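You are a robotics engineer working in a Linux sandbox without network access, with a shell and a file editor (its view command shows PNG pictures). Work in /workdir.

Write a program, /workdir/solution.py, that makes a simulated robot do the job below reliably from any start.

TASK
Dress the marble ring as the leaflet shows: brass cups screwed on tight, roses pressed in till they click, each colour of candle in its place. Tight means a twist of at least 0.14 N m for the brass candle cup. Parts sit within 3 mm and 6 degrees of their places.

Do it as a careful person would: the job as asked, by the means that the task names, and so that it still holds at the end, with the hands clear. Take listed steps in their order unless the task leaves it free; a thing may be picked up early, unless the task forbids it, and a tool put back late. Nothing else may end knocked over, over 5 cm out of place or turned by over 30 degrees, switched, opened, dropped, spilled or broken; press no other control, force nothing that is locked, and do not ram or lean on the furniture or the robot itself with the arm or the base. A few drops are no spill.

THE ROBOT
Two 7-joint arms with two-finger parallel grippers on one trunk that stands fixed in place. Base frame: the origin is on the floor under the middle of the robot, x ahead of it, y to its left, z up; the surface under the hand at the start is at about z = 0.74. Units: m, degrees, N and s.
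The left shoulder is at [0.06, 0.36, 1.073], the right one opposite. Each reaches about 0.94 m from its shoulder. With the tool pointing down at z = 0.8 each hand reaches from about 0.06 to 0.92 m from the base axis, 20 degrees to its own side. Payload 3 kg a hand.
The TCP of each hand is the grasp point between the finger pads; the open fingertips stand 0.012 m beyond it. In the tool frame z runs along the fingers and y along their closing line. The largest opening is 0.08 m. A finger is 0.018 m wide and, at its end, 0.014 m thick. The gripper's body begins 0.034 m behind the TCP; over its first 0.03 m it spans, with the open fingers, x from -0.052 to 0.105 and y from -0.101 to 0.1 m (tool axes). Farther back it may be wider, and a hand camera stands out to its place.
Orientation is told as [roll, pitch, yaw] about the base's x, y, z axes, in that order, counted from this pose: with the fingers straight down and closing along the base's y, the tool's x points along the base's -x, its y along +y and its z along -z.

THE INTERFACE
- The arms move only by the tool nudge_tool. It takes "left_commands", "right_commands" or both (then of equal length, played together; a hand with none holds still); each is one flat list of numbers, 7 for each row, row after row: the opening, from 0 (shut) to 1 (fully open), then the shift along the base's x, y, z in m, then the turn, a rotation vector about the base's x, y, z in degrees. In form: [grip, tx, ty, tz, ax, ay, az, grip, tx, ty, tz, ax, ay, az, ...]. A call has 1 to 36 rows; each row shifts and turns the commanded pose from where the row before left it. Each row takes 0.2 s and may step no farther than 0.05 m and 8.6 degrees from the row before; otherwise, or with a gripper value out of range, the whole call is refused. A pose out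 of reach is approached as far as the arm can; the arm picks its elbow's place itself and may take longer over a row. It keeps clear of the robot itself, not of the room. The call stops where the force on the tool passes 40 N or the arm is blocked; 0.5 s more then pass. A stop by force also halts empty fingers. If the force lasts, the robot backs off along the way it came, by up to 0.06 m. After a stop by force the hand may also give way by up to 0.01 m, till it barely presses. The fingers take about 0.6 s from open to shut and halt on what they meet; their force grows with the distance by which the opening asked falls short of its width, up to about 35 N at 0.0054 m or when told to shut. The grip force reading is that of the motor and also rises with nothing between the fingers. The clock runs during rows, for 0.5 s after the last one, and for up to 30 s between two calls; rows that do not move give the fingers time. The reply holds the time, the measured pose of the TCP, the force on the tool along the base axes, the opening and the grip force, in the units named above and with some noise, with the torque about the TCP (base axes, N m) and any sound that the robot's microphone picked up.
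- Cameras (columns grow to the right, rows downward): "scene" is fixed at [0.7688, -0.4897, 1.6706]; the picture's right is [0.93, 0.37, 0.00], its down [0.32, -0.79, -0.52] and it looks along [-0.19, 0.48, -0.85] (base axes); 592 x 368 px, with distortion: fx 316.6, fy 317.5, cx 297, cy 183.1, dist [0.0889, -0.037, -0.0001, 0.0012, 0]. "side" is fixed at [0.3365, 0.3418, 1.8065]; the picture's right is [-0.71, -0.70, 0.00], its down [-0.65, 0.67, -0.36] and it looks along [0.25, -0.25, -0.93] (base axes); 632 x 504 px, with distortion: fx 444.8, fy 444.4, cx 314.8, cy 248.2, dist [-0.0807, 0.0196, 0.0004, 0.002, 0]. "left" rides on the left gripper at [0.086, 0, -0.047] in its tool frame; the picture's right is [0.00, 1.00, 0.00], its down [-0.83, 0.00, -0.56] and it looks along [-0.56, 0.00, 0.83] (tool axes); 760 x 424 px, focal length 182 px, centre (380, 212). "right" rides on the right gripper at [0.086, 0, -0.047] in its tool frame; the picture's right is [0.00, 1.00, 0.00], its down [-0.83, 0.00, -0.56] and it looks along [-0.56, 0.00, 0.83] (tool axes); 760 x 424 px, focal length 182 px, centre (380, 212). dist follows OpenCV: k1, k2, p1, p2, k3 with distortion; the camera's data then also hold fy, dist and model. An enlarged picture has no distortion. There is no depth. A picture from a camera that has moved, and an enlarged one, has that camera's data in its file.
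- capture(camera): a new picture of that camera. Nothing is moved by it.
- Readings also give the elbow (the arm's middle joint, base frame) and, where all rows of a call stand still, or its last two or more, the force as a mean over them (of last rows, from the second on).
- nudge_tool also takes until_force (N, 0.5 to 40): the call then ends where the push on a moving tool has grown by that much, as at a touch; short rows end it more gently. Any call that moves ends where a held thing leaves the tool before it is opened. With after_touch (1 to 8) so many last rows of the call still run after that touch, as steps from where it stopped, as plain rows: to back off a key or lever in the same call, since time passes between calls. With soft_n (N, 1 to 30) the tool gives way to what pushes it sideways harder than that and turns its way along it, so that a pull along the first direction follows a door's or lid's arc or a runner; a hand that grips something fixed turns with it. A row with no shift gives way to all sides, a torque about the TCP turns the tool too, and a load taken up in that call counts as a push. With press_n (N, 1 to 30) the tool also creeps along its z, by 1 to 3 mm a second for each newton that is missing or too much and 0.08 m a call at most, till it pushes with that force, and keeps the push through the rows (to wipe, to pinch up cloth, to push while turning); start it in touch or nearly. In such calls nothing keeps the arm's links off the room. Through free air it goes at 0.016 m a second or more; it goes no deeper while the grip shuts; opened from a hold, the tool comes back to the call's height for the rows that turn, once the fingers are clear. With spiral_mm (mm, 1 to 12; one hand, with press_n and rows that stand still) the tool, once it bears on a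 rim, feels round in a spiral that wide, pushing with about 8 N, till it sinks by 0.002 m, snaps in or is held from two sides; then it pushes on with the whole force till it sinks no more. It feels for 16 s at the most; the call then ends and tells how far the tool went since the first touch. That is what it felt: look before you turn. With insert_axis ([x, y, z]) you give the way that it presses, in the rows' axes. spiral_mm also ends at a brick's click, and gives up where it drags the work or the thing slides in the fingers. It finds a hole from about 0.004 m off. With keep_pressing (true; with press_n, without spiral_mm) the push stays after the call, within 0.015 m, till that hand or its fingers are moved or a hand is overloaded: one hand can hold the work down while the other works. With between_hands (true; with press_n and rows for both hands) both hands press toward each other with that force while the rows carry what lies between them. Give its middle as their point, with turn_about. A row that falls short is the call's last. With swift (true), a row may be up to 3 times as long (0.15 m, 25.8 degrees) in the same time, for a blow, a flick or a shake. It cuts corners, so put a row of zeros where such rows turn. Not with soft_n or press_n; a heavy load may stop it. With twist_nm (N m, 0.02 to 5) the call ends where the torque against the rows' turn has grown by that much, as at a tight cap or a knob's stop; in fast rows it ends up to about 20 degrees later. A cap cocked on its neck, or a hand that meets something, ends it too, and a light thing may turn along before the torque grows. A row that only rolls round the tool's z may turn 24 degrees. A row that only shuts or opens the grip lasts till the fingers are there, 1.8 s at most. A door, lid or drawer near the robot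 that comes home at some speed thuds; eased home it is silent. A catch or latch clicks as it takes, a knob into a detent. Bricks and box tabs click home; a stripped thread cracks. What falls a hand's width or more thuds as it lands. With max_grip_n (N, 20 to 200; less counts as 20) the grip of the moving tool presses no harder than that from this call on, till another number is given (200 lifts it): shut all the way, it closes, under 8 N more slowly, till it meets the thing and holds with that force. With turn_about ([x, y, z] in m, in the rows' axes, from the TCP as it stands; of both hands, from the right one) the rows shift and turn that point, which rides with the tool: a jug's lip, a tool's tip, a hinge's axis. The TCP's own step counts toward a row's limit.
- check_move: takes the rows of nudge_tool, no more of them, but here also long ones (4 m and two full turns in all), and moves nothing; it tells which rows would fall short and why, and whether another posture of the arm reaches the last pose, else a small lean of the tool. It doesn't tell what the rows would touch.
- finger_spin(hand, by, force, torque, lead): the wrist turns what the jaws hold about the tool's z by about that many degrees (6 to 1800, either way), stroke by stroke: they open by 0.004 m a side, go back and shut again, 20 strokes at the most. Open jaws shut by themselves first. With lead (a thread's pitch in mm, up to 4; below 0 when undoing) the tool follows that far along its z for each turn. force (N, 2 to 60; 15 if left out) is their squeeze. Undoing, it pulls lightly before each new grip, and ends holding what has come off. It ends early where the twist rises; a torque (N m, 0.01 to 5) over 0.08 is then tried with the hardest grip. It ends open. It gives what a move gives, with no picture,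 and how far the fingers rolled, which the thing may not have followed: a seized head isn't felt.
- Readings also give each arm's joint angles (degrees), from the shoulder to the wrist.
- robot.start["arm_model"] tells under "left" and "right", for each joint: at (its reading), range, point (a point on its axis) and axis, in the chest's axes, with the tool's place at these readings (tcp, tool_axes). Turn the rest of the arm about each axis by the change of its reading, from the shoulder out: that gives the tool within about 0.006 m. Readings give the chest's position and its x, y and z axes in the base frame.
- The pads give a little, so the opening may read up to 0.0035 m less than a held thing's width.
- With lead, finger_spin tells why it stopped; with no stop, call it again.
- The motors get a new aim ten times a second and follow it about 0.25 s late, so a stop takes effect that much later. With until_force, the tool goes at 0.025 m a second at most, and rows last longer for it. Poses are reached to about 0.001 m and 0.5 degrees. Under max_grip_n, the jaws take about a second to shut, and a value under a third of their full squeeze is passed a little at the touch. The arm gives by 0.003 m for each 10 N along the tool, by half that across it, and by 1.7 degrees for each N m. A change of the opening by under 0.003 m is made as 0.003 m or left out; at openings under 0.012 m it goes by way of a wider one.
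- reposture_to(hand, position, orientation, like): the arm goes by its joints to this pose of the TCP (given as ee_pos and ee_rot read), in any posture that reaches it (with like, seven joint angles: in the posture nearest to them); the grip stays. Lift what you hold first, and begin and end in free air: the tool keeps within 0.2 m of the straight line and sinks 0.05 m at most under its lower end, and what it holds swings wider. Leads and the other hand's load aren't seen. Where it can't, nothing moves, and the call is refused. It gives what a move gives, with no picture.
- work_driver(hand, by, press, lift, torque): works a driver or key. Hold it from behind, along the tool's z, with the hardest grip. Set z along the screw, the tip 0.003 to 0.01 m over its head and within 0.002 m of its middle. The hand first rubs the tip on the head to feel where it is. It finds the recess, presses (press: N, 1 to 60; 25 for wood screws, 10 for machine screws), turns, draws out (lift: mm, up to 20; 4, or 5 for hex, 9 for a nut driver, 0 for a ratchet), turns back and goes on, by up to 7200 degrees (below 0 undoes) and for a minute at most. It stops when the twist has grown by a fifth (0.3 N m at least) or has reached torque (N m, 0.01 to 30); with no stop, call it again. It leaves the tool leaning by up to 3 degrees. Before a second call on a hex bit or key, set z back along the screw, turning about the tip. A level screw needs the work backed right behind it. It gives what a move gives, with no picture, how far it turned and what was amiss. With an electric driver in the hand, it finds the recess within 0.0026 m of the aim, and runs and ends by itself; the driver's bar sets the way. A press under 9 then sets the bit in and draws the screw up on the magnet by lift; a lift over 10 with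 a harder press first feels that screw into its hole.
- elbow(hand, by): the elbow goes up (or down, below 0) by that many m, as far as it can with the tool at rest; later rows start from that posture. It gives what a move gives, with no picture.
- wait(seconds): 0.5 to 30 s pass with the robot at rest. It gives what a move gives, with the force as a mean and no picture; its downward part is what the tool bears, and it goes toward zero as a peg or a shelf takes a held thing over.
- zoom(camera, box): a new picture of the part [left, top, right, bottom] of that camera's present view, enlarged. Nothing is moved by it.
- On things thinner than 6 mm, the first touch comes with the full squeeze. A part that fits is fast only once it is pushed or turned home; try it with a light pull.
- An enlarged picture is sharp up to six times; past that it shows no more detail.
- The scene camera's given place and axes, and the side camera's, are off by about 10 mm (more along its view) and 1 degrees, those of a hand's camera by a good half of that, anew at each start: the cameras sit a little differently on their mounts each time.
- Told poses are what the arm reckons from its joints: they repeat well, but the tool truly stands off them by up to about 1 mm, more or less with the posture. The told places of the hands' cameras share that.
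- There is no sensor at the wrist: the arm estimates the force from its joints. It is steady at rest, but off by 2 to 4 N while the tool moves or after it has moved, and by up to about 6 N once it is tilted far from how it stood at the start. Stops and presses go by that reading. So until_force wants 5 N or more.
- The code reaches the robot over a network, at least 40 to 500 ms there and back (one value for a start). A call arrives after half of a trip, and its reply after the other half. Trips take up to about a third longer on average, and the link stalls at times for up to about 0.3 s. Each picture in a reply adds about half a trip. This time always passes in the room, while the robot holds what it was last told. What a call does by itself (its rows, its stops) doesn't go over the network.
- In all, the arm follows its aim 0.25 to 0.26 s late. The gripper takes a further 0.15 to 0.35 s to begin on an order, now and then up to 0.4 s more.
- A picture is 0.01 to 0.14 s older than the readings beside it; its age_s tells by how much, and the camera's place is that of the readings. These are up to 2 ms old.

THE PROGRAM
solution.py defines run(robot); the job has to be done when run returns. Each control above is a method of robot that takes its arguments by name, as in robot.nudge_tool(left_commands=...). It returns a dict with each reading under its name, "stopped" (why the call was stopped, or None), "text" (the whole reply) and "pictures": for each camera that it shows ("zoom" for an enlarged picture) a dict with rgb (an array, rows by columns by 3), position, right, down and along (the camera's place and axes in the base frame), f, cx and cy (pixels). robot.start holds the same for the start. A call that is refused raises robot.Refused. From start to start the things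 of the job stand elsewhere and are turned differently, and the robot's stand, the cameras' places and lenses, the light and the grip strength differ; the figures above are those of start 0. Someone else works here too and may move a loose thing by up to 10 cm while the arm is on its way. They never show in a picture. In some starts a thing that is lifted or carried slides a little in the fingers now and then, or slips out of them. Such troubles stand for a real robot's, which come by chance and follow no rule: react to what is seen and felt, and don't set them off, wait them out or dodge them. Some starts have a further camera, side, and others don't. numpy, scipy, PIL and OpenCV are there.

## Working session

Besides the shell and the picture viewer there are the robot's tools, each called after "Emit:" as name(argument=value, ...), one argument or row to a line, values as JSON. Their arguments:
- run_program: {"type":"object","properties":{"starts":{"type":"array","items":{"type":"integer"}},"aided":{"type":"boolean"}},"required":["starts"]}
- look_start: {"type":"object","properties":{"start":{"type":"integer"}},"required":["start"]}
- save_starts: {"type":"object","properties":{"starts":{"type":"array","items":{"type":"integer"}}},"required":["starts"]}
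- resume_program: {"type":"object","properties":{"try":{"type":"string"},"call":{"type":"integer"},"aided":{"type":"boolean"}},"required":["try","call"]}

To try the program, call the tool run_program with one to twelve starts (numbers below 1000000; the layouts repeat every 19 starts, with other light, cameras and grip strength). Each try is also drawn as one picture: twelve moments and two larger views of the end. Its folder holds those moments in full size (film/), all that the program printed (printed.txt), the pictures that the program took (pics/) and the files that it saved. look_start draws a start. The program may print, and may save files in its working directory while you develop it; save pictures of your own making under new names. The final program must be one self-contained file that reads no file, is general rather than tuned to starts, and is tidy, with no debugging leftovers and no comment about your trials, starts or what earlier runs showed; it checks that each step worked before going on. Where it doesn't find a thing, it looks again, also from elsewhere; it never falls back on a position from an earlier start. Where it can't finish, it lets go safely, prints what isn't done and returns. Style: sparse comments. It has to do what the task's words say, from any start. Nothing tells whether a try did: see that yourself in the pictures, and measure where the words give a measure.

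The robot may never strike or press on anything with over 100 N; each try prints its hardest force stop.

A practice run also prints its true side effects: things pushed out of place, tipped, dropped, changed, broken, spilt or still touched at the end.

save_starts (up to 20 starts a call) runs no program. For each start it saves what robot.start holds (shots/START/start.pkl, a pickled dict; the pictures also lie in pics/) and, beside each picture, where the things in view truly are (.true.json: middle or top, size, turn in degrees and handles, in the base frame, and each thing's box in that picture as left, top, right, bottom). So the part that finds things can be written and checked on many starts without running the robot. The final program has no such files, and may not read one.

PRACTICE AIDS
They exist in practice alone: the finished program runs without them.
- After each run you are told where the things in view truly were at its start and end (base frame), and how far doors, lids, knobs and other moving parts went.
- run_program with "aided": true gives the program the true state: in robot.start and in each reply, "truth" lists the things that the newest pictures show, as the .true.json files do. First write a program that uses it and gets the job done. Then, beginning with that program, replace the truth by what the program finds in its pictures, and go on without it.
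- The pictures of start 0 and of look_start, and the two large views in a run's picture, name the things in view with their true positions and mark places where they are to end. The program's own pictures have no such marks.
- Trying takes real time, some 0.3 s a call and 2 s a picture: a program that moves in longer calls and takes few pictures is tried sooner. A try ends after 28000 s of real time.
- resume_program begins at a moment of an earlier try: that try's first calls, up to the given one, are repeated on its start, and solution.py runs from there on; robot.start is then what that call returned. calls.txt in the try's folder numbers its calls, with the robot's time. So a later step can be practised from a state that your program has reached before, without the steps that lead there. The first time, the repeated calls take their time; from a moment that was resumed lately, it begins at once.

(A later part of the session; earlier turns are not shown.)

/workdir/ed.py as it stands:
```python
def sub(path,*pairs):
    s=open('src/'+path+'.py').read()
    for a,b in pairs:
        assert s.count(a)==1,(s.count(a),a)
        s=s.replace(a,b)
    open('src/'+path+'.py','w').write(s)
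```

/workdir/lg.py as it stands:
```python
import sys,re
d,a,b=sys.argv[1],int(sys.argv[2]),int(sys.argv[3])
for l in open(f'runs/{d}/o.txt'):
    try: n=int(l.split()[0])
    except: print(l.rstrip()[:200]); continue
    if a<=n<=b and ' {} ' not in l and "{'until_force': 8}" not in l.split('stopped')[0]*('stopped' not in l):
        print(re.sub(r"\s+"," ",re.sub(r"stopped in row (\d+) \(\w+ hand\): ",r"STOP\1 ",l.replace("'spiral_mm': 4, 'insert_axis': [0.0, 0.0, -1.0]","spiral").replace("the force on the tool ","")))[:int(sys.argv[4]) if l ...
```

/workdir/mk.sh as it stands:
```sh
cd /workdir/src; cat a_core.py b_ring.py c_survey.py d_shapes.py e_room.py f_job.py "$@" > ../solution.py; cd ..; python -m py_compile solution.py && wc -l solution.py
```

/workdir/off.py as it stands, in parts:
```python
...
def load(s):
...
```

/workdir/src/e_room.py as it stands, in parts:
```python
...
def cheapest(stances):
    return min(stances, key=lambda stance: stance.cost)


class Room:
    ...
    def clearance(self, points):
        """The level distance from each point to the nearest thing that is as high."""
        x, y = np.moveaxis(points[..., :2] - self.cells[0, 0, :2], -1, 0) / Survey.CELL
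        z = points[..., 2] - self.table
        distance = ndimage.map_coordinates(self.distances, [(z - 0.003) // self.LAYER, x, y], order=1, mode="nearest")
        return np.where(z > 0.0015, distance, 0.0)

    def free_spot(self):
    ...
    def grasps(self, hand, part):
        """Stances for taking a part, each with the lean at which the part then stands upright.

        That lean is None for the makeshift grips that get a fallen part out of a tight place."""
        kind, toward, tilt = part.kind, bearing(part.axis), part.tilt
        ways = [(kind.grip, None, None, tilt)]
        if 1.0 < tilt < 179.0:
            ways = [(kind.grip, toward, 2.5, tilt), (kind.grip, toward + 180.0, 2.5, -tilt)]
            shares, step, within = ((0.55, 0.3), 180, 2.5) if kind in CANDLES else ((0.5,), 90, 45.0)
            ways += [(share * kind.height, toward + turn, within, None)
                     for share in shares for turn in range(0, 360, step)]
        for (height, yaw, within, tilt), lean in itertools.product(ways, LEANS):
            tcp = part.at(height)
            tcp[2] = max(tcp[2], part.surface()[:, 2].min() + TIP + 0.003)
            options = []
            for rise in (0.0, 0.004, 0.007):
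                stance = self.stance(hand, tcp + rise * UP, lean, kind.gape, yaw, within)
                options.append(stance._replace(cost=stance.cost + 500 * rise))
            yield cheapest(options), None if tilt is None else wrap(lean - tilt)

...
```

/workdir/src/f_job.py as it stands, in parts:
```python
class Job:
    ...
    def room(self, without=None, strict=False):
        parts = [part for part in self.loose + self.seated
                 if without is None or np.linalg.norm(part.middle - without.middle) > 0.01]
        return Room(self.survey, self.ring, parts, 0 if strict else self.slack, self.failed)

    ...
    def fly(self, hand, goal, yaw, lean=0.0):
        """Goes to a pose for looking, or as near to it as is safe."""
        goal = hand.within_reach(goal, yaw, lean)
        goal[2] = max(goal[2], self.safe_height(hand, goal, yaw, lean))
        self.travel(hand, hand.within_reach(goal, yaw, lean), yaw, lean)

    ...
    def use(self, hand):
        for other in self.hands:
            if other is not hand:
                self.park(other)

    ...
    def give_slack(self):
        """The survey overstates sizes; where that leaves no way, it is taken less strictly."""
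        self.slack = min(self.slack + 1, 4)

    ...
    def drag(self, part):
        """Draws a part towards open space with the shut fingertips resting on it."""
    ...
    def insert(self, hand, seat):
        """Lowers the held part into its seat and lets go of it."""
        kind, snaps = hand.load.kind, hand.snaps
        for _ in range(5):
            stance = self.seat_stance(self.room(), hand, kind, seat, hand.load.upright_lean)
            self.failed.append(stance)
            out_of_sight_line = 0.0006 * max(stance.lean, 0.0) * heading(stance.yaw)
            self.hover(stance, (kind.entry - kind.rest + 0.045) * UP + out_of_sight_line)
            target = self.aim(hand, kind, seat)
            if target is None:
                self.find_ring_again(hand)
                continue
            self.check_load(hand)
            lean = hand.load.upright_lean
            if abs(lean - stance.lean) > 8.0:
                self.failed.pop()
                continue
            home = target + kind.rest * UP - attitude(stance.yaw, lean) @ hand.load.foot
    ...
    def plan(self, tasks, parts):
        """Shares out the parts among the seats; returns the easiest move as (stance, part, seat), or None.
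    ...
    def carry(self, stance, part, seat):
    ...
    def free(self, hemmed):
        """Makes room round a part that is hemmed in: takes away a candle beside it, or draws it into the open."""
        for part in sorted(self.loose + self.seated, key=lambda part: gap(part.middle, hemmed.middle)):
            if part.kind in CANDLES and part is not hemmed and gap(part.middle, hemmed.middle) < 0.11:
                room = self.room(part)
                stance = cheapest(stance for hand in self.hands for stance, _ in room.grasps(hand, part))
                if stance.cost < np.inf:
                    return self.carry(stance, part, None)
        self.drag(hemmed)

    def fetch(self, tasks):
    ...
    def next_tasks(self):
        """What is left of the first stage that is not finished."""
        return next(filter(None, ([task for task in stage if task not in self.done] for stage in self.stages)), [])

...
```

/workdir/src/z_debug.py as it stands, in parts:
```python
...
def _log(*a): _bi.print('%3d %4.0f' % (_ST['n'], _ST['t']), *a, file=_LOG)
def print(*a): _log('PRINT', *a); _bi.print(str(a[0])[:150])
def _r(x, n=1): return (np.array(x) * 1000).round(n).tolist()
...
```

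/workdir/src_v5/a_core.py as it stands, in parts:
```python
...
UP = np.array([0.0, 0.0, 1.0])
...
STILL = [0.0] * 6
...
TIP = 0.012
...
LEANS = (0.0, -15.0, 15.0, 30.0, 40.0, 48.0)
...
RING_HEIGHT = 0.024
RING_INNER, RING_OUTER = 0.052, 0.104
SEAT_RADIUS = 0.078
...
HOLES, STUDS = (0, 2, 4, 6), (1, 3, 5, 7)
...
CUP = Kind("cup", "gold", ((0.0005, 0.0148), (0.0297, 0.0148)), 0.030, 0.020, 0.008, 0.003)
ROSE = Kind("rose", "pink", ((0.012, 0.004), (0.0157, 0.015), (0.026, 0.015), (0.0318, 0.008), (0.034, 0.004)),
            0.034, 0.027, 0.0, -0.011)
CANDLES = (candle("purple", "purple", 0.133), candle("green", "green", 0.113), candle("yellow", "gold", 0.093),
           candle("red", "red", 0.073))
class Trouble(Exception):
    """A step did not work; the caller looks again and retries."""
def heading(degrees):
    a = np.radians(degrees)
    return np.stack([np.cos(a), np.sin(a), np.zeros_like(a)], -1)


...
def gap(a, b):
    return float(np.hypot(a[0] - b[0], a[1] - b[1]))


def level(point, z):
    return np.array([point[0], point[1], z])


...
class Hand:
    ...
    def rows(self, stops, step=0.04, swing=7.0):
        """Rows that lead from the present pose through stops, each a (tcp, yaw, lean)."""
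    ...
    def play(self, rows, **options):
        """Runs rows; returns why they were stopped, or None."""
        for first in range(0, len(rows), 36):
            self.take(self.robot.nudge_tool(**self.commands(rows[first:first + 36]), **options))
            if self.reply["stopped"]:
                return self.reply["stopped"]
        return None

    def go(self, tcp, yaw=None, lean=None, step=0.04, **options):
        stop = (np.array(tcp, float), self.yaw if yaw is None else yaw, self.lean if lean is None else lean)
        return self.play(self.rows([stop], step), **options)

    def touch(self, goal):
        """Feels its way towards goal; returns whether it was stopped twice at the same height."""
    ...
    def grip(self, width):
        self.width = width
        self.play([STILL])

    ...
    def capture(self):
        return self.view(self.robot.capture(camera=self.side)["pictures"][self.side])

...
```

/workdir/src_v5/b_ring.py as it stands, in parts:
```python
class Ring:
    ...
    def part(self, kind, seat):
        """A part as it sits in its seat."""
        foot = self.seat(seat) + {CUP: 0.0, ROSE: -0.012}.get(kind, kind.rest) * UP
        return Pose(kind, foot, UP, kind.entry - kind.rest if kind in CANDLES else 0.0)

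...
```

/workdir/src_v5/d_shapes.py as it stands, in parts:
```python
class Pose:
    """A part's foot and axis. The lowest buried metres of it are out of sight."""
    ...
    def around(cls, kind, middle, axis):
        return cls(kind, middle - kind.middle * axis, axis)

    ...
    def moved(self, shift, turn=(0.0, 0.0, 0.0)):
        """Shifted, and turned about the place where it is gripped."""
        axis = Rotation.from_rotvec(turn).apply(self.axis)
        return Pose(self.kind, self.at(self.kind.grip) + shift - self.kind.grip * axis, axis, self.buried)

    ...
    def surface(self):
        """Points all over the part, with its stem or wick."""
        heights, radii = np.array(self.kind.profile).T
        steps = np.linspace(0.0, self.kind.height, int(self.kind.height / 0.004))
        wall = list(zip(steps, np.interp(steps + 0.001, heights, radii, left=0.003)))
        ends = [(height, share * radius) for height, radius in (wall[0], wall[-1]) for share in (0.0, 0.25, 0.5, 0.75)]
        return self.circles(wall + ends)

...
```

```bash
cd /workdir && N=$(grep "forced drop candle" runs/036_start143/o.txt | head -1 | awk '{print $1}'); awk -v n=$N '$1>=n' runs/036_start143/o.txt | grep -E "plan|drag|NOTE|set_down|TROUBLE" | cut -c1-170 | uniq -f2 | head -36
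```

```text
800 1616 NOTE forced drop candle [630.0, -169.0, 971.0]
802 1619 hover TROUBLE forced drop
802 1619 insert TROUBLE forced drop
809 1634 set_down ([475.0, 236.0, 770.0], 0)
847 1704 NOTE any yellow candle q 0.91 guess [583.0, -118.0, 754.0] tilt 90 fit tilt 90 to 124 ('err', [0.1, 0.7, -0.8], 90)
847 1704 plan None
866 1737 set_down ([478.0, 236.0, 792.0], 0)
876 1751 NOTE any green candle q 0.93 guess [478.0, 236.0, 792.0] tilt 0 fit tilt 0 to 0 ('err', [-0.0, 0.3, 0.4], 0)
876 1751 plan None
894 1784 set_down ([412.0, 0.0, 772.0], 0)
904 1799 NOTE any red candle q 0.95 guess [412.0, 0.0, 772.0] tilt 0 fit tilt 0 to 0 ('err', [0.1, -0.4, 0.8], 0)
904 1799 plan None
923 1834 NOTE any yellow candle q 0.91 guess [596.0, -104.0, 750.0] tilt 90 fit tilt 90 to 124 ('err', [1.0, 0.3, -0.3], 90)
923 1834 drag ('NOTE', 'yellow candle')
923 1834 plan None
941 1865 NOTE any yellow candle q 0.98 guess [578.0, -123.0, 750.0] tilt 90 fit tilt 90 to 125 ('err', [-0.0, 0.2, -0.7], 90)
941 1865 drag ('NOTE', 'yellow candle')
941 1865 plan None
956 1893 NOTE any yellow candle q 0.94 guess [572.0, -111.0, 749.0] tilt 90 fit tilt 89 to 124 ('err', [0.5, 0.1, -0.9], 90)
956 1893 drag ('NOTE', 'yellow candle')
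956 1893 plan None
972 1920 NOTE any yellow candle q 0.93 guess [580.0, -97.0, 749.0] tilt 89 fit tilt 89 to 124 ('err', [0.7, 0.1, -1.4], 90)
972 1920 drag ('NOTE', 'yellow candle')
972 1920 plan None
988 1948 NOTE any yellow candle q 0.90 guess [581.0, -97.0, 749.0] tilt 89 fit tilt 89 to 125 ('err', [0.8, 0.1, -0.6], 90)
988 1948 drag ('NOTE', 'yellow candle')
988 1948 plan None
1005 1977 NOTE any yellow candle q 0.93 guess [581.0, -97.0, 749.0] tilt 89 fit tilt 89 to 124 ('err', [0.8, 0.0, -1.0], 90)
1005 1977 drag ('NOTE', 'yellow candle')
1005 1977 plan None
1021 2003 NOTE any yellow candle q 0.93 guess [581.0, -97.0, 749.0] tilt 89 fit tilt 89 to 124 ('err', [0.8, 0.0, -0.9], 90)
1021 2003 drag ('NOTE', 'yellow candle')
1021 2003 plan None
1036 2031 NOTE any yellow candle q 0.90 guess [581.0, -97.0, 749.0] tilt 89 fit tilt 90 to 124 ('err', [0.8, 0.2, -0.9], 90)
1036 2031 drag ('NOTE', 'yellow candle')
1036 2031 plan None
```

```bash
cd /workdir && for s in 134 132; do N=$(grep "in the way" runs/036_start$s/o.txt | head -1 | awk '{print $1}'); M=$(grep "forced drop" runs/036_start$s/o.txt | grep NOTE | tail -1 | awk '{print $1}'); awk -v n=$N -v m=$M '$1>=m && $1<=n' runs/036_start$s/o.txt | grep -E "drag|NOTE|TRUTH|find_ring|lean [-0-9]+ span 0 *$" | grep -v -E "cake|0.779|0.769|leaflet" | tail -22 | cut -c1-140; echo; done
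```

```text
502 1095 hover right c0.7 [549.0, 44.0, 781.0] yaw 105 lean 0 span 0 
516 1121 NOTE any cup q 0.78 guess [569.0, 39.0, 754.0] tilt 0 fit tilt 0 to 0 ('err', [0.0, 0.2, -0.6], 0)
516 1121 drag ('NOTE', 'cup')
520 1134 hover right c0.7 [548.0, 44.0, 781.0] yaw 105 lean 0 span 0 
534 1159 NOTE any cup q 0.79 guess [569.0, 39.0, 755.0] tilt 0 fit tilt 0 to 0 ('err', [0.0, 0.4, -0.9], 0)
534 1159 drag ('NOTE', 'cup')
540 1175 hover right c0.7 [549.0, 44.0, 781.0] yaw 105 lean 0 span 0 
554 1201 NOTE any cup q 0.79 guess [570.0, 39.0, 754.0] tilt 0 fit tilt 0 to 0 ('err', [0.2, -0.5, -0.9], 0)
554 1201 drag ('NOTE', 'cup')
559 1216 hover right c0.7 [550.0, 44.0, 781.0] yaw 105 lean 0 span 0 
573 1243 NOTE any cup q 0.81 guess [570.0, 39.0, 754.0] tilt 0 fit tilt 0 to 0 ('err', [-0.5, -0.4, -0.6], 0)
573 1243 drag ('NOTE', 'cup')
579 1260 hover right c0.7 [550.0, 45.0, 781.0] yaw 105 lean 0 span 0 
593 1284 NOTE any cup q 0.84 guess [570.0, 39.0, 755.0] tilt 0 fit tilt 0 to 0 ('err', [0.1, -0.1, -0.3], 0)
593 1284 drag ('NOTE', 'cup')
599 1301 hover right c0.6 [551.0, 44.0, 782.0] yaw 104 lean 0 span 0 
613 1327 NOTE any cup q 0.87 guess [572.0, 38.0, 755.0] tilt 0 fit tilt 0 to 0 ('err', [0.1, 0.3, -0.7], 0)
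613 1327 drag ('NOTE', 'cup')
618 1343 hover right c0.5 [553.0, 43.0, 781.0] yaw 109 lean 0 span 0 
632 1368 NOTE any cup q 0.91 guess [574.0, 38.0, 754.0] tilt 0 fit tilt 0 to 0 ('err', [-0.6, 0.2, -0.1], 0)
632 1368 drag ('NOTE', 'cup')
636 1378 hover left c14.9 [558.0, 42.0, 767.0] yaw -18 lean 40 span 0 

574 1313 NOTE forced drop rose [564.0, -35.0, 836.0]
575 1314 TRUTH pink wax rose [0.595, -0.077, 0.758] 140 -104.0
579 1318 find_ring_again ([583.9, -66.0, 763.8], np.float64(-179.3))
614 1389 NOTE any rose q 0.93 guess [592.0, -76.0, 763.0] tilt 0 fit tilt 141 to 135 ('err', [-1.0, -0.0, -1.4], 140)
618 1405 hover left c0.1 [761.0, 277.0, 767.0] yaw -22 lean 0 span 0 
631 1425 hover left c0.7 [506.0, -67.0, 780.0] yaw -84 lean 0 span 0 
643 1450 hover right c0.1 [506.0, -67.0, 798.0] yaw -12 lean 0 span 0 
656 1477 hover left c0.2 [698.0, 102.0, 767.0] yaw -2 lean 0 span 0 
667 1493 hover left c1.6 [585.0, -144.0, 780.0] yaw 16 lean 0 span 0 
681 1520 hover right c0.1 [585.0, -144.0, 798.0] yaw -53 lean 0 span 0 
691 1543 hover right c12.6 [595.0, -78.0, 761.0] yaw 93 lean 0 span 0 
```

```bash
cd /workdir && python lg.py 036_start134 502 509 150; cat > src/x_probe.py <<'EOF'


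def run(robot):
    job = Job(robot); h = job.hands[1]; h.width = 0.0
    def now():
        return min((t for t in robot.capture(camera=h.side)['truth'] if 'cup' in t['name']), key=lambda t: gap(t['centre'], (0.584, 0.035)))
    for press, way in ((4, (0.02, 0, 0)), (8, (-0.02, 0, 0)), (15, (0.0, -0.015, 0))):
        c = np.array(now()['centre']); way = np.array(way)
        h.go(c + 0.04 * UP); h.touch(c + 0.018 * UP); z = h.tcp[2]
        h.play([STILL] * 4 + h.rows([(h.tcp + way, h.yaw, h.lean)], 0.002), press_n=press)
        f = h.force; e = h.tcp - c
        h.go(h.tcp + 0.04 * UP); t = now()
        print(press, z, f, e.round(4), (np.array(t['centre']) - c).round(4), t['tilt'])
EOF
sh mk.sh x_probe.py
```

```text
502 1095 hover right c0.7 [549.0, 44.0, 781.0] yaw 105 lean 0 span 0 
503 1099 nudge r {'until_force': 5} [549.5, 44.6, 782.7] [0.4, -0.1, 104.9] F [-2.2, 0.5, 0.5] o 0.0 STOP18 changed by as mu 
504 1100 nudge r {'until_force': 5} [548.9, 44.7, 782.6] [0.0, -0.2, 104.9] F [-2.0, 0.6, 0.5] o 0.0 STOP3 changed by as muc 
1504 solution.py
```

Emit:
resume_program(
  try="036_start134",
  call=502,
  aided=true,
)

```text
start 134: the program ran to its end; ended at 1126 s after 21 calls; force stops 0; side effects: none; picture: runs/037_start134/film.png
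truly, at the start (base frame, m): red dinner candle middle [0.657, -0.206, 0.776], turned 136.0 degrees; yellow dinner candle middle [0.535, -0.163, 0.796], turned -94.0 degrees; green dinner candle middle [0.525, -0.331, 0.806], turned -94.0 degrees; purple dinner candle middle [0.532, -0.219, 0.816], turned -94.0 degrees; brass candle cup middle [0.395, 0.076, 0.755], turned 84.0 degrees; brass candle cup middle [0.433, 0.263, 0.755], turned -47.0 degrees; brass candle cup middle [0.424, 0.016, 0.755], turned 57.0 degrees; brass candle cup middle [0.759, -0.308, 0.755], turned -169.0 degrees; pink wax rose middle [0.526, 0.37, 0.757], turned 156.0 degrees; pink wax rose middle [0.736, 0.311, 0.757], turned 87.0 degrees; pink wax rose middle [0.425, 0.189, 0.757], turned 107.0 degrees; pink wax rose middle [0.655, 0.462, 0.757], turned 3.0 degrees; candle block middle [0.53, -0.247, 0.757], turned -94.0 degrees; rose rack middle [0.63, 0.3, 0.75], turned -90.0 degrees; yellow wax cake wedge middle [0.525, -0.465, 0.763], turned 110.0 degrees; marble ring middle [0.584, 0.04, 0.756], turned -90.0 degrees
truly, at the end (base frame, m): red dinner candle middle [0.657, -0.206, 0.776], turned 136.0 degrees; yellow dinner candle middle [0.535, -0.163, 0.796], turned -94.0 degrees; green dinner candle middle [0.525, -0.331, 0.806], turned -94.0 degrees; purple dinner candle middle [0.532, -0.219, 0.816], turned -94.0 degrees; brass candle cup middle [0.529, 0.09, 0.779], turned 120.0 degrees; brass candle cup middle [0.553, 0.031, 0.755], turned -104.0 degrees; brass candle cup middle [0.53, -0.02, 0.779], turned 61.0 degrees; brass candle cup middle [0.64, -0.02, 0.779], turned 152.0 degrees; pink wax rose middle [0.526, 0.37, 0.757], turned 156.0 degrees; pink wax rose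 middle [0.736, 0.311, 0.757], turned 87.0 degrees; pink wax rose middle [0.425, 0.189, 0.757], turned 107.0 degrees; pink wax rose middle [0.655, 0.462, 0.757], turned 3.0 degrees; marble ring middle [0.578, 0.035, 0.756], turned -90.0 degrees; leaflet middle [0.822, 0.009, 0.873], turned -95.0 degrees; candle block middle [0.53, -0.247, 0.757], turned -94.0 degrees; rose rack middle [0.63, 0.3, 0.75], turned -90.0 degrees
4 0.7826 [-4.8  0.1  3.9] [0.0201 0.0004 0.0275] [0.017 0.001 0.   ] 0
8 0.7827 [ 2.7 -0.3  6.7] [-0.0173  0.0013  0.0275] [-0.017  0.     0.   ] 0
15 0.7825 [ 0.   4.6 14.3] [ 0.0018 -0.0121  0.0277] [ 0.001 -0.013  0.   ] 0
```

```bash
cd /workdir && cp final_v1.py solution.py && diff -q src src_v5; grep -n "def drag" -A17 src/f_job.py; grep -n "def pick" -A21 src/f_job.py; sed -n '30,62p' src/e_room.py; cat t_stuck.py
```

```text
Files src/e_room.py and src_v5/e_room.py differ
Files src/f_job.py and src_v5/f_job.py differ
Files src/x_probe.py and src_v5/x_probe.py differ
Files src/z_debug.py and src_v5/z_debug.py differ
296:    def drag(self, part):
297-        """Draws a part towards open space with the shut fingertips resting on it."""
298-        room, ways = self.room(part), 0.025 * heading(np.arange(0.0, 360.0, 15.0))
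299-        way = ways[room.clearance(level(part.middle, self.ring.table + 0.01) + ways).argmax()]
300-        top = part.middle - 0.15 * way + (part.kind.width / 2 + TIP) * UP
301-        stance = cheapest(room.stance(hand, top, lean, 0.0) for hand in self.hands for lean in LEANS[:4])
302-        hand = stance.hand
303-        hand.width = 0.0
304-        self.failed.append(stance)
305-        self.hover(stance, (part.kind.height / 2 + 0.015) * UP)
306-        if hand.touch(top - 0.008 * UP):
307-            hand.go(hand.tcp + way, step=0.003)
308-        hand.go(hand.tcp + 0.05 * UP, step=0.02)
309-        self.failed.pop()
310-        self.forget(part)
311-        self.find_anew(part.moved(0.7 * way))
312-
313-    def aim(self, hand, kind, seat):
228:    def pick(self, stance, part):
229-        hand, kind = stance.hand, part.kind
230-        try:
231-            seen = self.approach(stance, part)
232-        finally:
233-            self.forget(part)
234-        hand.grip(0.0)
235-        load = seen.into_frame(hand.tcp, hand.axes)
236-        askew = abs(load.axis[1]) > 0.2
237-        if abs(hand.opening - kind.width) > (0.013 if askew else 0.004):
238-            raise Trouble(f"the {kind.name} was not gripped")
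239-        self.failed.pop()
240-        if not askew:
241-            load.foot[1] = load.axis[1] = 0.0
242-            load.axis /= np.linalg.norm(load.axis)
243-        hand.load = load
244-        if hand.go(hand.tcp + (part.buried + 0.015) * UP, step=0.012) or not hand.holds():
245-            raise Trouble(f"the {kind.name} did not come up")
246-
247-    def check_load(self, hand):
248-        """Sees whether the held part has slid or swivelled."""
249-        guess = hand.load.out_of_frame(hand.tcp, hand.axes)
    return min(stances, key=lambda stance: stance.cost)


class Room:
    """The heights of everything on the table, and the room that they leave a hand."""
    LAYER = 0.004

    def __init__(self, survey, ring, parts, slack, failed):
        self.cells, self.table, self.failed = survey.cells, ring.table, failed
        self.height = ndimage.grey_erosion(survey.height, max(2 * slack - 1, 1))
        self.height = np.maximum(self.height - 0.005 * slack, np.minimum(self.height, 0.002))
        self.height[survey.near(ring.centre, RING_OUTER + 0.002)] = RING_HEIGHT - 0.006
        self.height[survey.near(ring.centre, RING_INNER + 0.001 * slack)] = 0.0
        for turn in (-13.0, 0.0, 13.0):
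            self.height[survey.near(ring.centre + RING_OUTER * heading(ring.bow + turn), 0.016)] = 0.02
        for part in parts:
            points = part.surface()
            np.maximum.at(self.height, self.index(points), points[:, 2] - ring.table)

    def index(self, points):
        cells = np.round((points[..., :2] - self.cells[0, 0, :2]) / Survey.CELL).astype(int)
        return tuple(np.moveaxis(np.clip(cells, 0, np.array(self.height.shape) - 1), -1, 0))

    @cached_property
    def distances(self):
        return Survey.CELL * np.minimum([cv2.distanceTransform(np.uint8(self.height <= z), cv2.DIST_L2, 5)
                                         for z in np.arange(0.0, 0.3, self.LAYER)], 32.0)

    def clearance(self, points):
        """The level distance from each point to the nearest thing that is as high."""
        x, y = np.moveaxis(points[..., :2] - self.cells[0, 0, :2], -1, 0) / Survey.CELL
        z = points[..., 2] - self.table
        distance = ndimage.map_coordinates(self.distances, [(z - 0.003) // self.LAYER, x, y], order=1, mode="nearest")
exec(open('t_map.py').read().split("if __name__")[0])
for d in sys.argv[1:]:
    j=job(d,-1); f=pickle.load(open(f'runs/{d}/sur.pkl','rb'))[-1]
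    for n,p,b in f['placed']:
        seat=min(range(8),key=lambda k:gap(j.ring.seat(k),p)); j.placed.add((KK[n],seat)); j.done.add((KK[n],seat))
    for a in pickle.load(open(f'runs/{d}/any.pkl','rb')):
        p=Pose(KK[a['kind']],*a['fit'])
        for k,q in enumerate(j.loose):
            if q.kind is p.kind and gap(q.middle,p.middle)<0.012: j.loose[k]=p
    print(d,[(p.kind.name,p.middle.round(3).tolist(),round(p.tilt)) for p in j.loose if any(p.kind is k for k,_ in j.next_tasks())])
    def show(what):
        def f(st,p,x): print('  ',what,'slack',j.slack,p.kind.name,st.hand.side,round(st.cost,1),st.tcp.round(3),round(st.yaw),st.lean,x)
        return f
    j.carry=show('carry'); j.drag=show('drag')
    for p in j.loose: j.unseat(p.kind)
    try: j.fetch(j.next_tasks())
    except Trouble as e: print('  ',e)
```

```bash
cd /workdir && cat > /tmp/e.py <<'EOF'
exec(open('ed.py').read())
sub('e_room',('''        self.cells, self.table, self.failed = survey.cells, ring.table, failed
''','''        self.cells, self.centre, self.table, self.failed = survey.cells, ring.centre, ring.table, failed
'''),('''RING_INNER + 0.001 * slack)] = 0.0''','''RING_INNER + 0.004)] = 0.0'''),
('''        return np.where(z > 0.0015, distance, 0.0)
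''','''        radius = np.linalg.norm(points[..., :2] - self.centre[:2], axis=-1)
        in_the_ring = (radius < SEAT_RADIUS) & (z < RING_HEIGHT - 0.001)
        distance = np.minimum(distance, np.where(in_the_ring, RING_INNER + 0.001 - radius, np.inf))
        return np.where(z > 0.0015, distance, 0.0)
'''),
('''((0.55, 0.3), 180, 2.5) if kind''','''((0.55, 0.3), 180, 30.0) if kind'''))
sub('f_job',('''        if not askew:
            load.foot[1]''','''        if kind in CANDLES or not askew:        # the pads square it up
            load.foot[1]'''),
('''        room, ways = self.room(part), 0.025 * heading(np.arange(0.0, 360.0, 15.0))
''','''        room = self.room(part)
        ways = np.concatenate([length * heading(np.arange(0.0, 360.0, 15.0)) for length in (0.01, 0.02, 0.03)])
'''),
('''room.stance(hand, top, lean, 0.0) for hand in self.hands for lean in LEANS[:4])''','''room.stance(hand, top, lean, 0.0) for hand in self.hands for lean in LEANS[:3])'''),
('''            hand.go(hand.tcp + way, step=0.003)
''','''            hand.play([STILL] * 4 + hand.rows([(hand.tcp + way, hand.yaw, hand.lean)], 0.002), press_n=5)
'''),
('''        self.drag(hemmed)
''','''        if hemmed.kind in CANDLES and hemmed.tilt < 20.0:
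            raise Trouble(f"there is no room round the {hemmed.kind.name}")
        self.drag(hemmed)
'''),
('''        for _ in range(5):
            if move := self.plan(tasks, parts):
                return self.carry(*move)
            self.give_slack()
        self.slack = 0
        self.free(parts[0])
''','''        hemmed = parts[0]
        for _ in range(5):
            if move := self.plan(tasks, parts):
                stance, hemmed, _ = move
                elsewhere = [tried for tried in self.failed if gap(tried.tcp, stance.tcp) > 0.02]
                if len(self.failed) - len(elsewhere) < 3:
                    return self.carry(*move)
                self.failed = elsewhere
                break
            self.give_slack()
        self.slack = 0
        self.free(hemmed)
'''))
EOF
python /tmp/e.py; sh mk.sh && python t_stuck.py 036_start132 036_start134 036_start143; cat t_map.py | head -30
```

```text
1503 solution.py
036_start132 [('rose', [0.592, -0.075, 0.752], 142)]
exec(open("off.py").read()); exec(source("a_core","b_ring","c_survey","d_shapes","e_room","f_job"))
KK={k.name:k for k in(CUP,ROSE,STUD,*CANDLES)}
class R: pass
def job(d,k=0):
    f=pickle.load(open(f'runs/{d}/sur.pkl','rb'))[k]; V=[]
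    for p,e,a,w in f['views']:
        v=View(p,np.zeros(6),w); v.eye,v.axes=e,a; V.append(v)
    r=R(); r.start=pickle.load(open('shots/%d/start.pkl'%(int(d.split('start')[1])%19),'rb'))
    j=Job(r); j.ring=Ring(*f['ring']); j.survey=Survey(V,j.ring,[Pose(KK[n],p,UP,b) for n,p,b in f['placed']]); j.loose=list(j.survey.parts); j.stages.append(list(zip(CANDLES,STUDS))); j.V=V; return j
def draw(j,out='v/h.png'):
    H=j.room().height; im=cv2.applyColorMap(np.uint8(np.clip(H/0.15,0,1)*255),cv2.COLORMAP_TURBO)[::-1,::-1][:190,40:360]
    im=cv2.resize(im,None,fx=2,fy=2,interpolation=cv2.INTER_NEAREST); cv2.imwrite(out,im); return im
if __name__=='__main__' and len(sys.argv)>1:
    j=job(sys.argv[1],int(sys.argv[2])); im=draw(j)
    v=j.V[int(sys.argv[3])].rgb[::-1,::-1,::-1]; cv2.imwrite('v/h.png',np.hstack([im,cv2.resize(v,(682,380))]))Traceback (most recent call last):
  File "/workdir/t_stuck.py", line 16, in <module>
    try: j.fetch(j.next_tasks())
         ~~~~~~~^^^^^^^^^^^^^^^^
  File "<string>", line 1428, in fetch
  File "<string>", line 1410, in free
TypeError: show.<locals>.f() missing 2 required positional arguments: 'p' and 'x'
```

```bash
cd /workdir && cat > t_well.py <<'EOF'
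exec(open('t_map.py').read().split("if __name__")[0])
g=np.random.default_rng(int(sys.argv[2]))
j=job(sys.argv[1],0); base=list(j.loose)
res={}
for trial in range(int(sys.argv[3])):
    kind=[CUP,ROSE,ROSE,CANDLES[2],CANDLES[3]][trial%5]
    j.placed={(CUP,s) for s in STUDS[:3 if kind is CUP else 4]}
    if kind is ROSE: j.placed|={(ROSE,s) for s in g.permutation(HOLES)[:g.integers(0,4)].tolist()}
    if kind in CANDLES: j.placed|={(ROSE,s) for s in HOLES}
    j.done=set(j.placed); j.failed=[]; j.slack=0
    tilt={CUP:g.choice([0,90,180]),ROSE:g.choice([50,90,140,180])}.get(kind,90); to=g.uniform(0,360)
    axis=np.cos(np.radians(tilt))*UP+np.sin(np.radians(tilt))*heading(to)
    def fits(p): s=p.surface(); s=s[s[:,2]<j.ring.centre[2]]; return np.linalg.norm(s[:,:2]-j.ring.centre[:2],axis=1).max()<RING_INNER
    while True:
        p=Pose.around(kind,j.ring.centre+0.037*np.sqrt(g.uniform())*heading(g.uniform(0,360)),axis); p=p.moved((j.ring.table-p.surface()[:,2].min())*UP)
        if fits(p): break
    st={'p':p,'n':0,'out':None}
    def drag(part):
        room=j.room(part); ways=np.concatenate([l*heading(np.arange(0.,360,15)) for l in (.01,.02,.03)])
        way=ways[room.clearance(level(part.middle,j.ring.table+0.01)+ways).argmax()]
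        top=part.middle-0.15*way+(part.kind.width/2+TIP)*UP
        s=cheapest(room.stance(h,top,l,0.0) for h in j.hands for l in LEANS[:3])
        if s.cost==np.inf: st['out']='nodrag'; return
        q=part.moved(g.uniform(.5,.9)*way); st['p']=q if fits(q) else part; st['n']+=1
    def carry(s,part,seat): st['out']='ok' if part is st['p'] else 'other'; st['s']=(round(s.cost),j.slack)
    j.drag,j.carry=drag,carry
    while st['out'] is None and st['n']<4:
        j.loose=[q for q in base if q.kind in CANDLES and kind not in CANDLES]+[st['p']]
        j.fetch([t for t in j.next_tasks() if t[0] is kind])
    res.setdefault((kind.name,int(tilt)),[]).append('%s%d'%(st['out'] or 'STUCK',st['n'])+('' if st['out']=='ok' else '(to %d off %d)'%(to,1e3*gap(st['p'].middle,j.ring.centre))))
for k in sorted(res): print(k,' '.join(res[k]))
EOF
(python t_well.py 036_start134 1 40 > /tmp/w1 2>&1 &) ; timeout 560 python t_well.py 035_start211 2 40; sleep 10; echo; cat /tmp/w1
```

```text
('cup', 0) ok0 ok0 ok1 ok1
('cup', 90) ok0 ok1 ok0
('cup', 180) ok1
('red candle', 90) ok0 ok0 ok0 ok1 ok0 ok0 ok0 ok0
('rose', 50) ok1 ok0 ok1
('rose', 90) ok0 ok1 ok1 ok1 ok1 ok1
('rose', 140) ok1 ok0 ok0 ok1 ok1
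('rose', 180) ok1 ok1
('yellow candle', 90) ok0 ok0 ok0 ok0 ok0 ok0 ok0 ok0

('cup', 0) ok0 ok0 ok0
('cup', 90) ok0
('cup', 180) ok1 ok1 ok1 ok0
('red candle', 90) ok0 ok0 ok0 ok1 STUCK4(to 223 off 3) ok0 ok1 ok0
('rose', 50) ok0 ok1
('rose', 90) ok1 ok0 ok1 ok0 ok1
('rose', 140) ok0 ok1 ok0
('rose', 180) ok1 ok1 ok1 ok0 ok1 ok1
('yellow candle', 90) ok0 ok0 ok0 ok0 ok0 ok0 STUCK4(to 141 off 3) ok0
```

```bash
cd /workdir && sed -i 's/((0.55, 0.3), 180, 30.0)/((0.55, 0.3), 180, 35.0)/' src/e_room.py && sed -e 's/kind=\[CUP,ROSE,ROSE,CANDLES\[2\],CANDLES\[3\]\]\[trial%5\]/kind=CANDLES[2+trial%2]/' -e 's/to=g.uniform(0,360)/to=45+90*g.integers(4)+g.uniform(-5,5)/' t_well.py > t_well2.py && (python t_well2.py 036_start134 1 14 > /tmp/w1 2>&1 &) ; timeout 500 python t_well2.py 035_start211 2 14; sleep 5; cat /tmp/w1; for s in 132 134 143; do grep "NOTE forced drop" runs/036_start$s/o.txt | cut -c1-70; done
```

```text
('red candle', 90) ok1 STUCK4(to 135 off 5) ok1 ok1 ok0 ok0 ok1
('yellow candle', 90) ok0 ok0 ok1 ok0 ok0 ok0 ok0
('red candle', 90) ok1 ok0 ok0 ok0 ok0 ok1 ok0
('yellow candle', 90) ok0 ok0 ok0 ok0 ok1 ok0 ok0
243  565 NOTE forced drop cup [549.0, 198.0, 824.0]
574 1313 NOTE forced drop rose [564.0, -35.0, 836.0]
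348  760 NOTE forced drop cup [640.0, 91.0, 826.0]
157  322 NOTE forced drop cup [535.0, -57.0, 826.0]
472 1035 NOTE forced drop rose [664.0, 54.0, 832.0]
800 1616 NOTE forced drop candle [630.0, -169.0, 971.0]
```

```bash
cd /workdir && cat > src/y_well.py <<'EOF'


_G = {}
_runA = run
def run(robot):
    g = _G['g'] = np.random.default_rng(int(abs(robot.start['left_ee_pos'][0] * 1e4 + robot.start['right_ee_pos'][1] * 1e6)) + 5)
    _G['cup'] = int(g.integers(1, 5)); _G['rose'] = int(g.integers(1, 5)); _G[str(g.choice(['red candle', 'yellow candle']))] = 1
    _runA(robot)
_insA = Job.insert
def _ins(self, hand, seat):
    kind, g = hand.load.kind, _G['g']
    _G[kind.name] = _G.get(kind.name, 0) - 1
    if _G[kind.name] == 0:
        goal = self.ring.centre + g.uniform(0.012, 0.036) * heading(g.uniform(0, 360)) + (kind.grip + 0.03) * UP
        self.use(hand); self.fly(hand, goal, hand.yaw * 0.3, hand.load.upright_lean + g.uniform(-10, 25))
        _log('NOTE forced drop', kind.name, _r(hand.tcp, 0)); hand.grip(0.05); hand.go(hand.tcp + 0.03 * UP); hand.grip(0.0)
        raise Trouble('forced drop')
    return _insA(self, hand, seat)
Job.insert = _ins
EOF
sh mk.sh y_well.py z_debug.py
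```

```text
1626 solution.py
```

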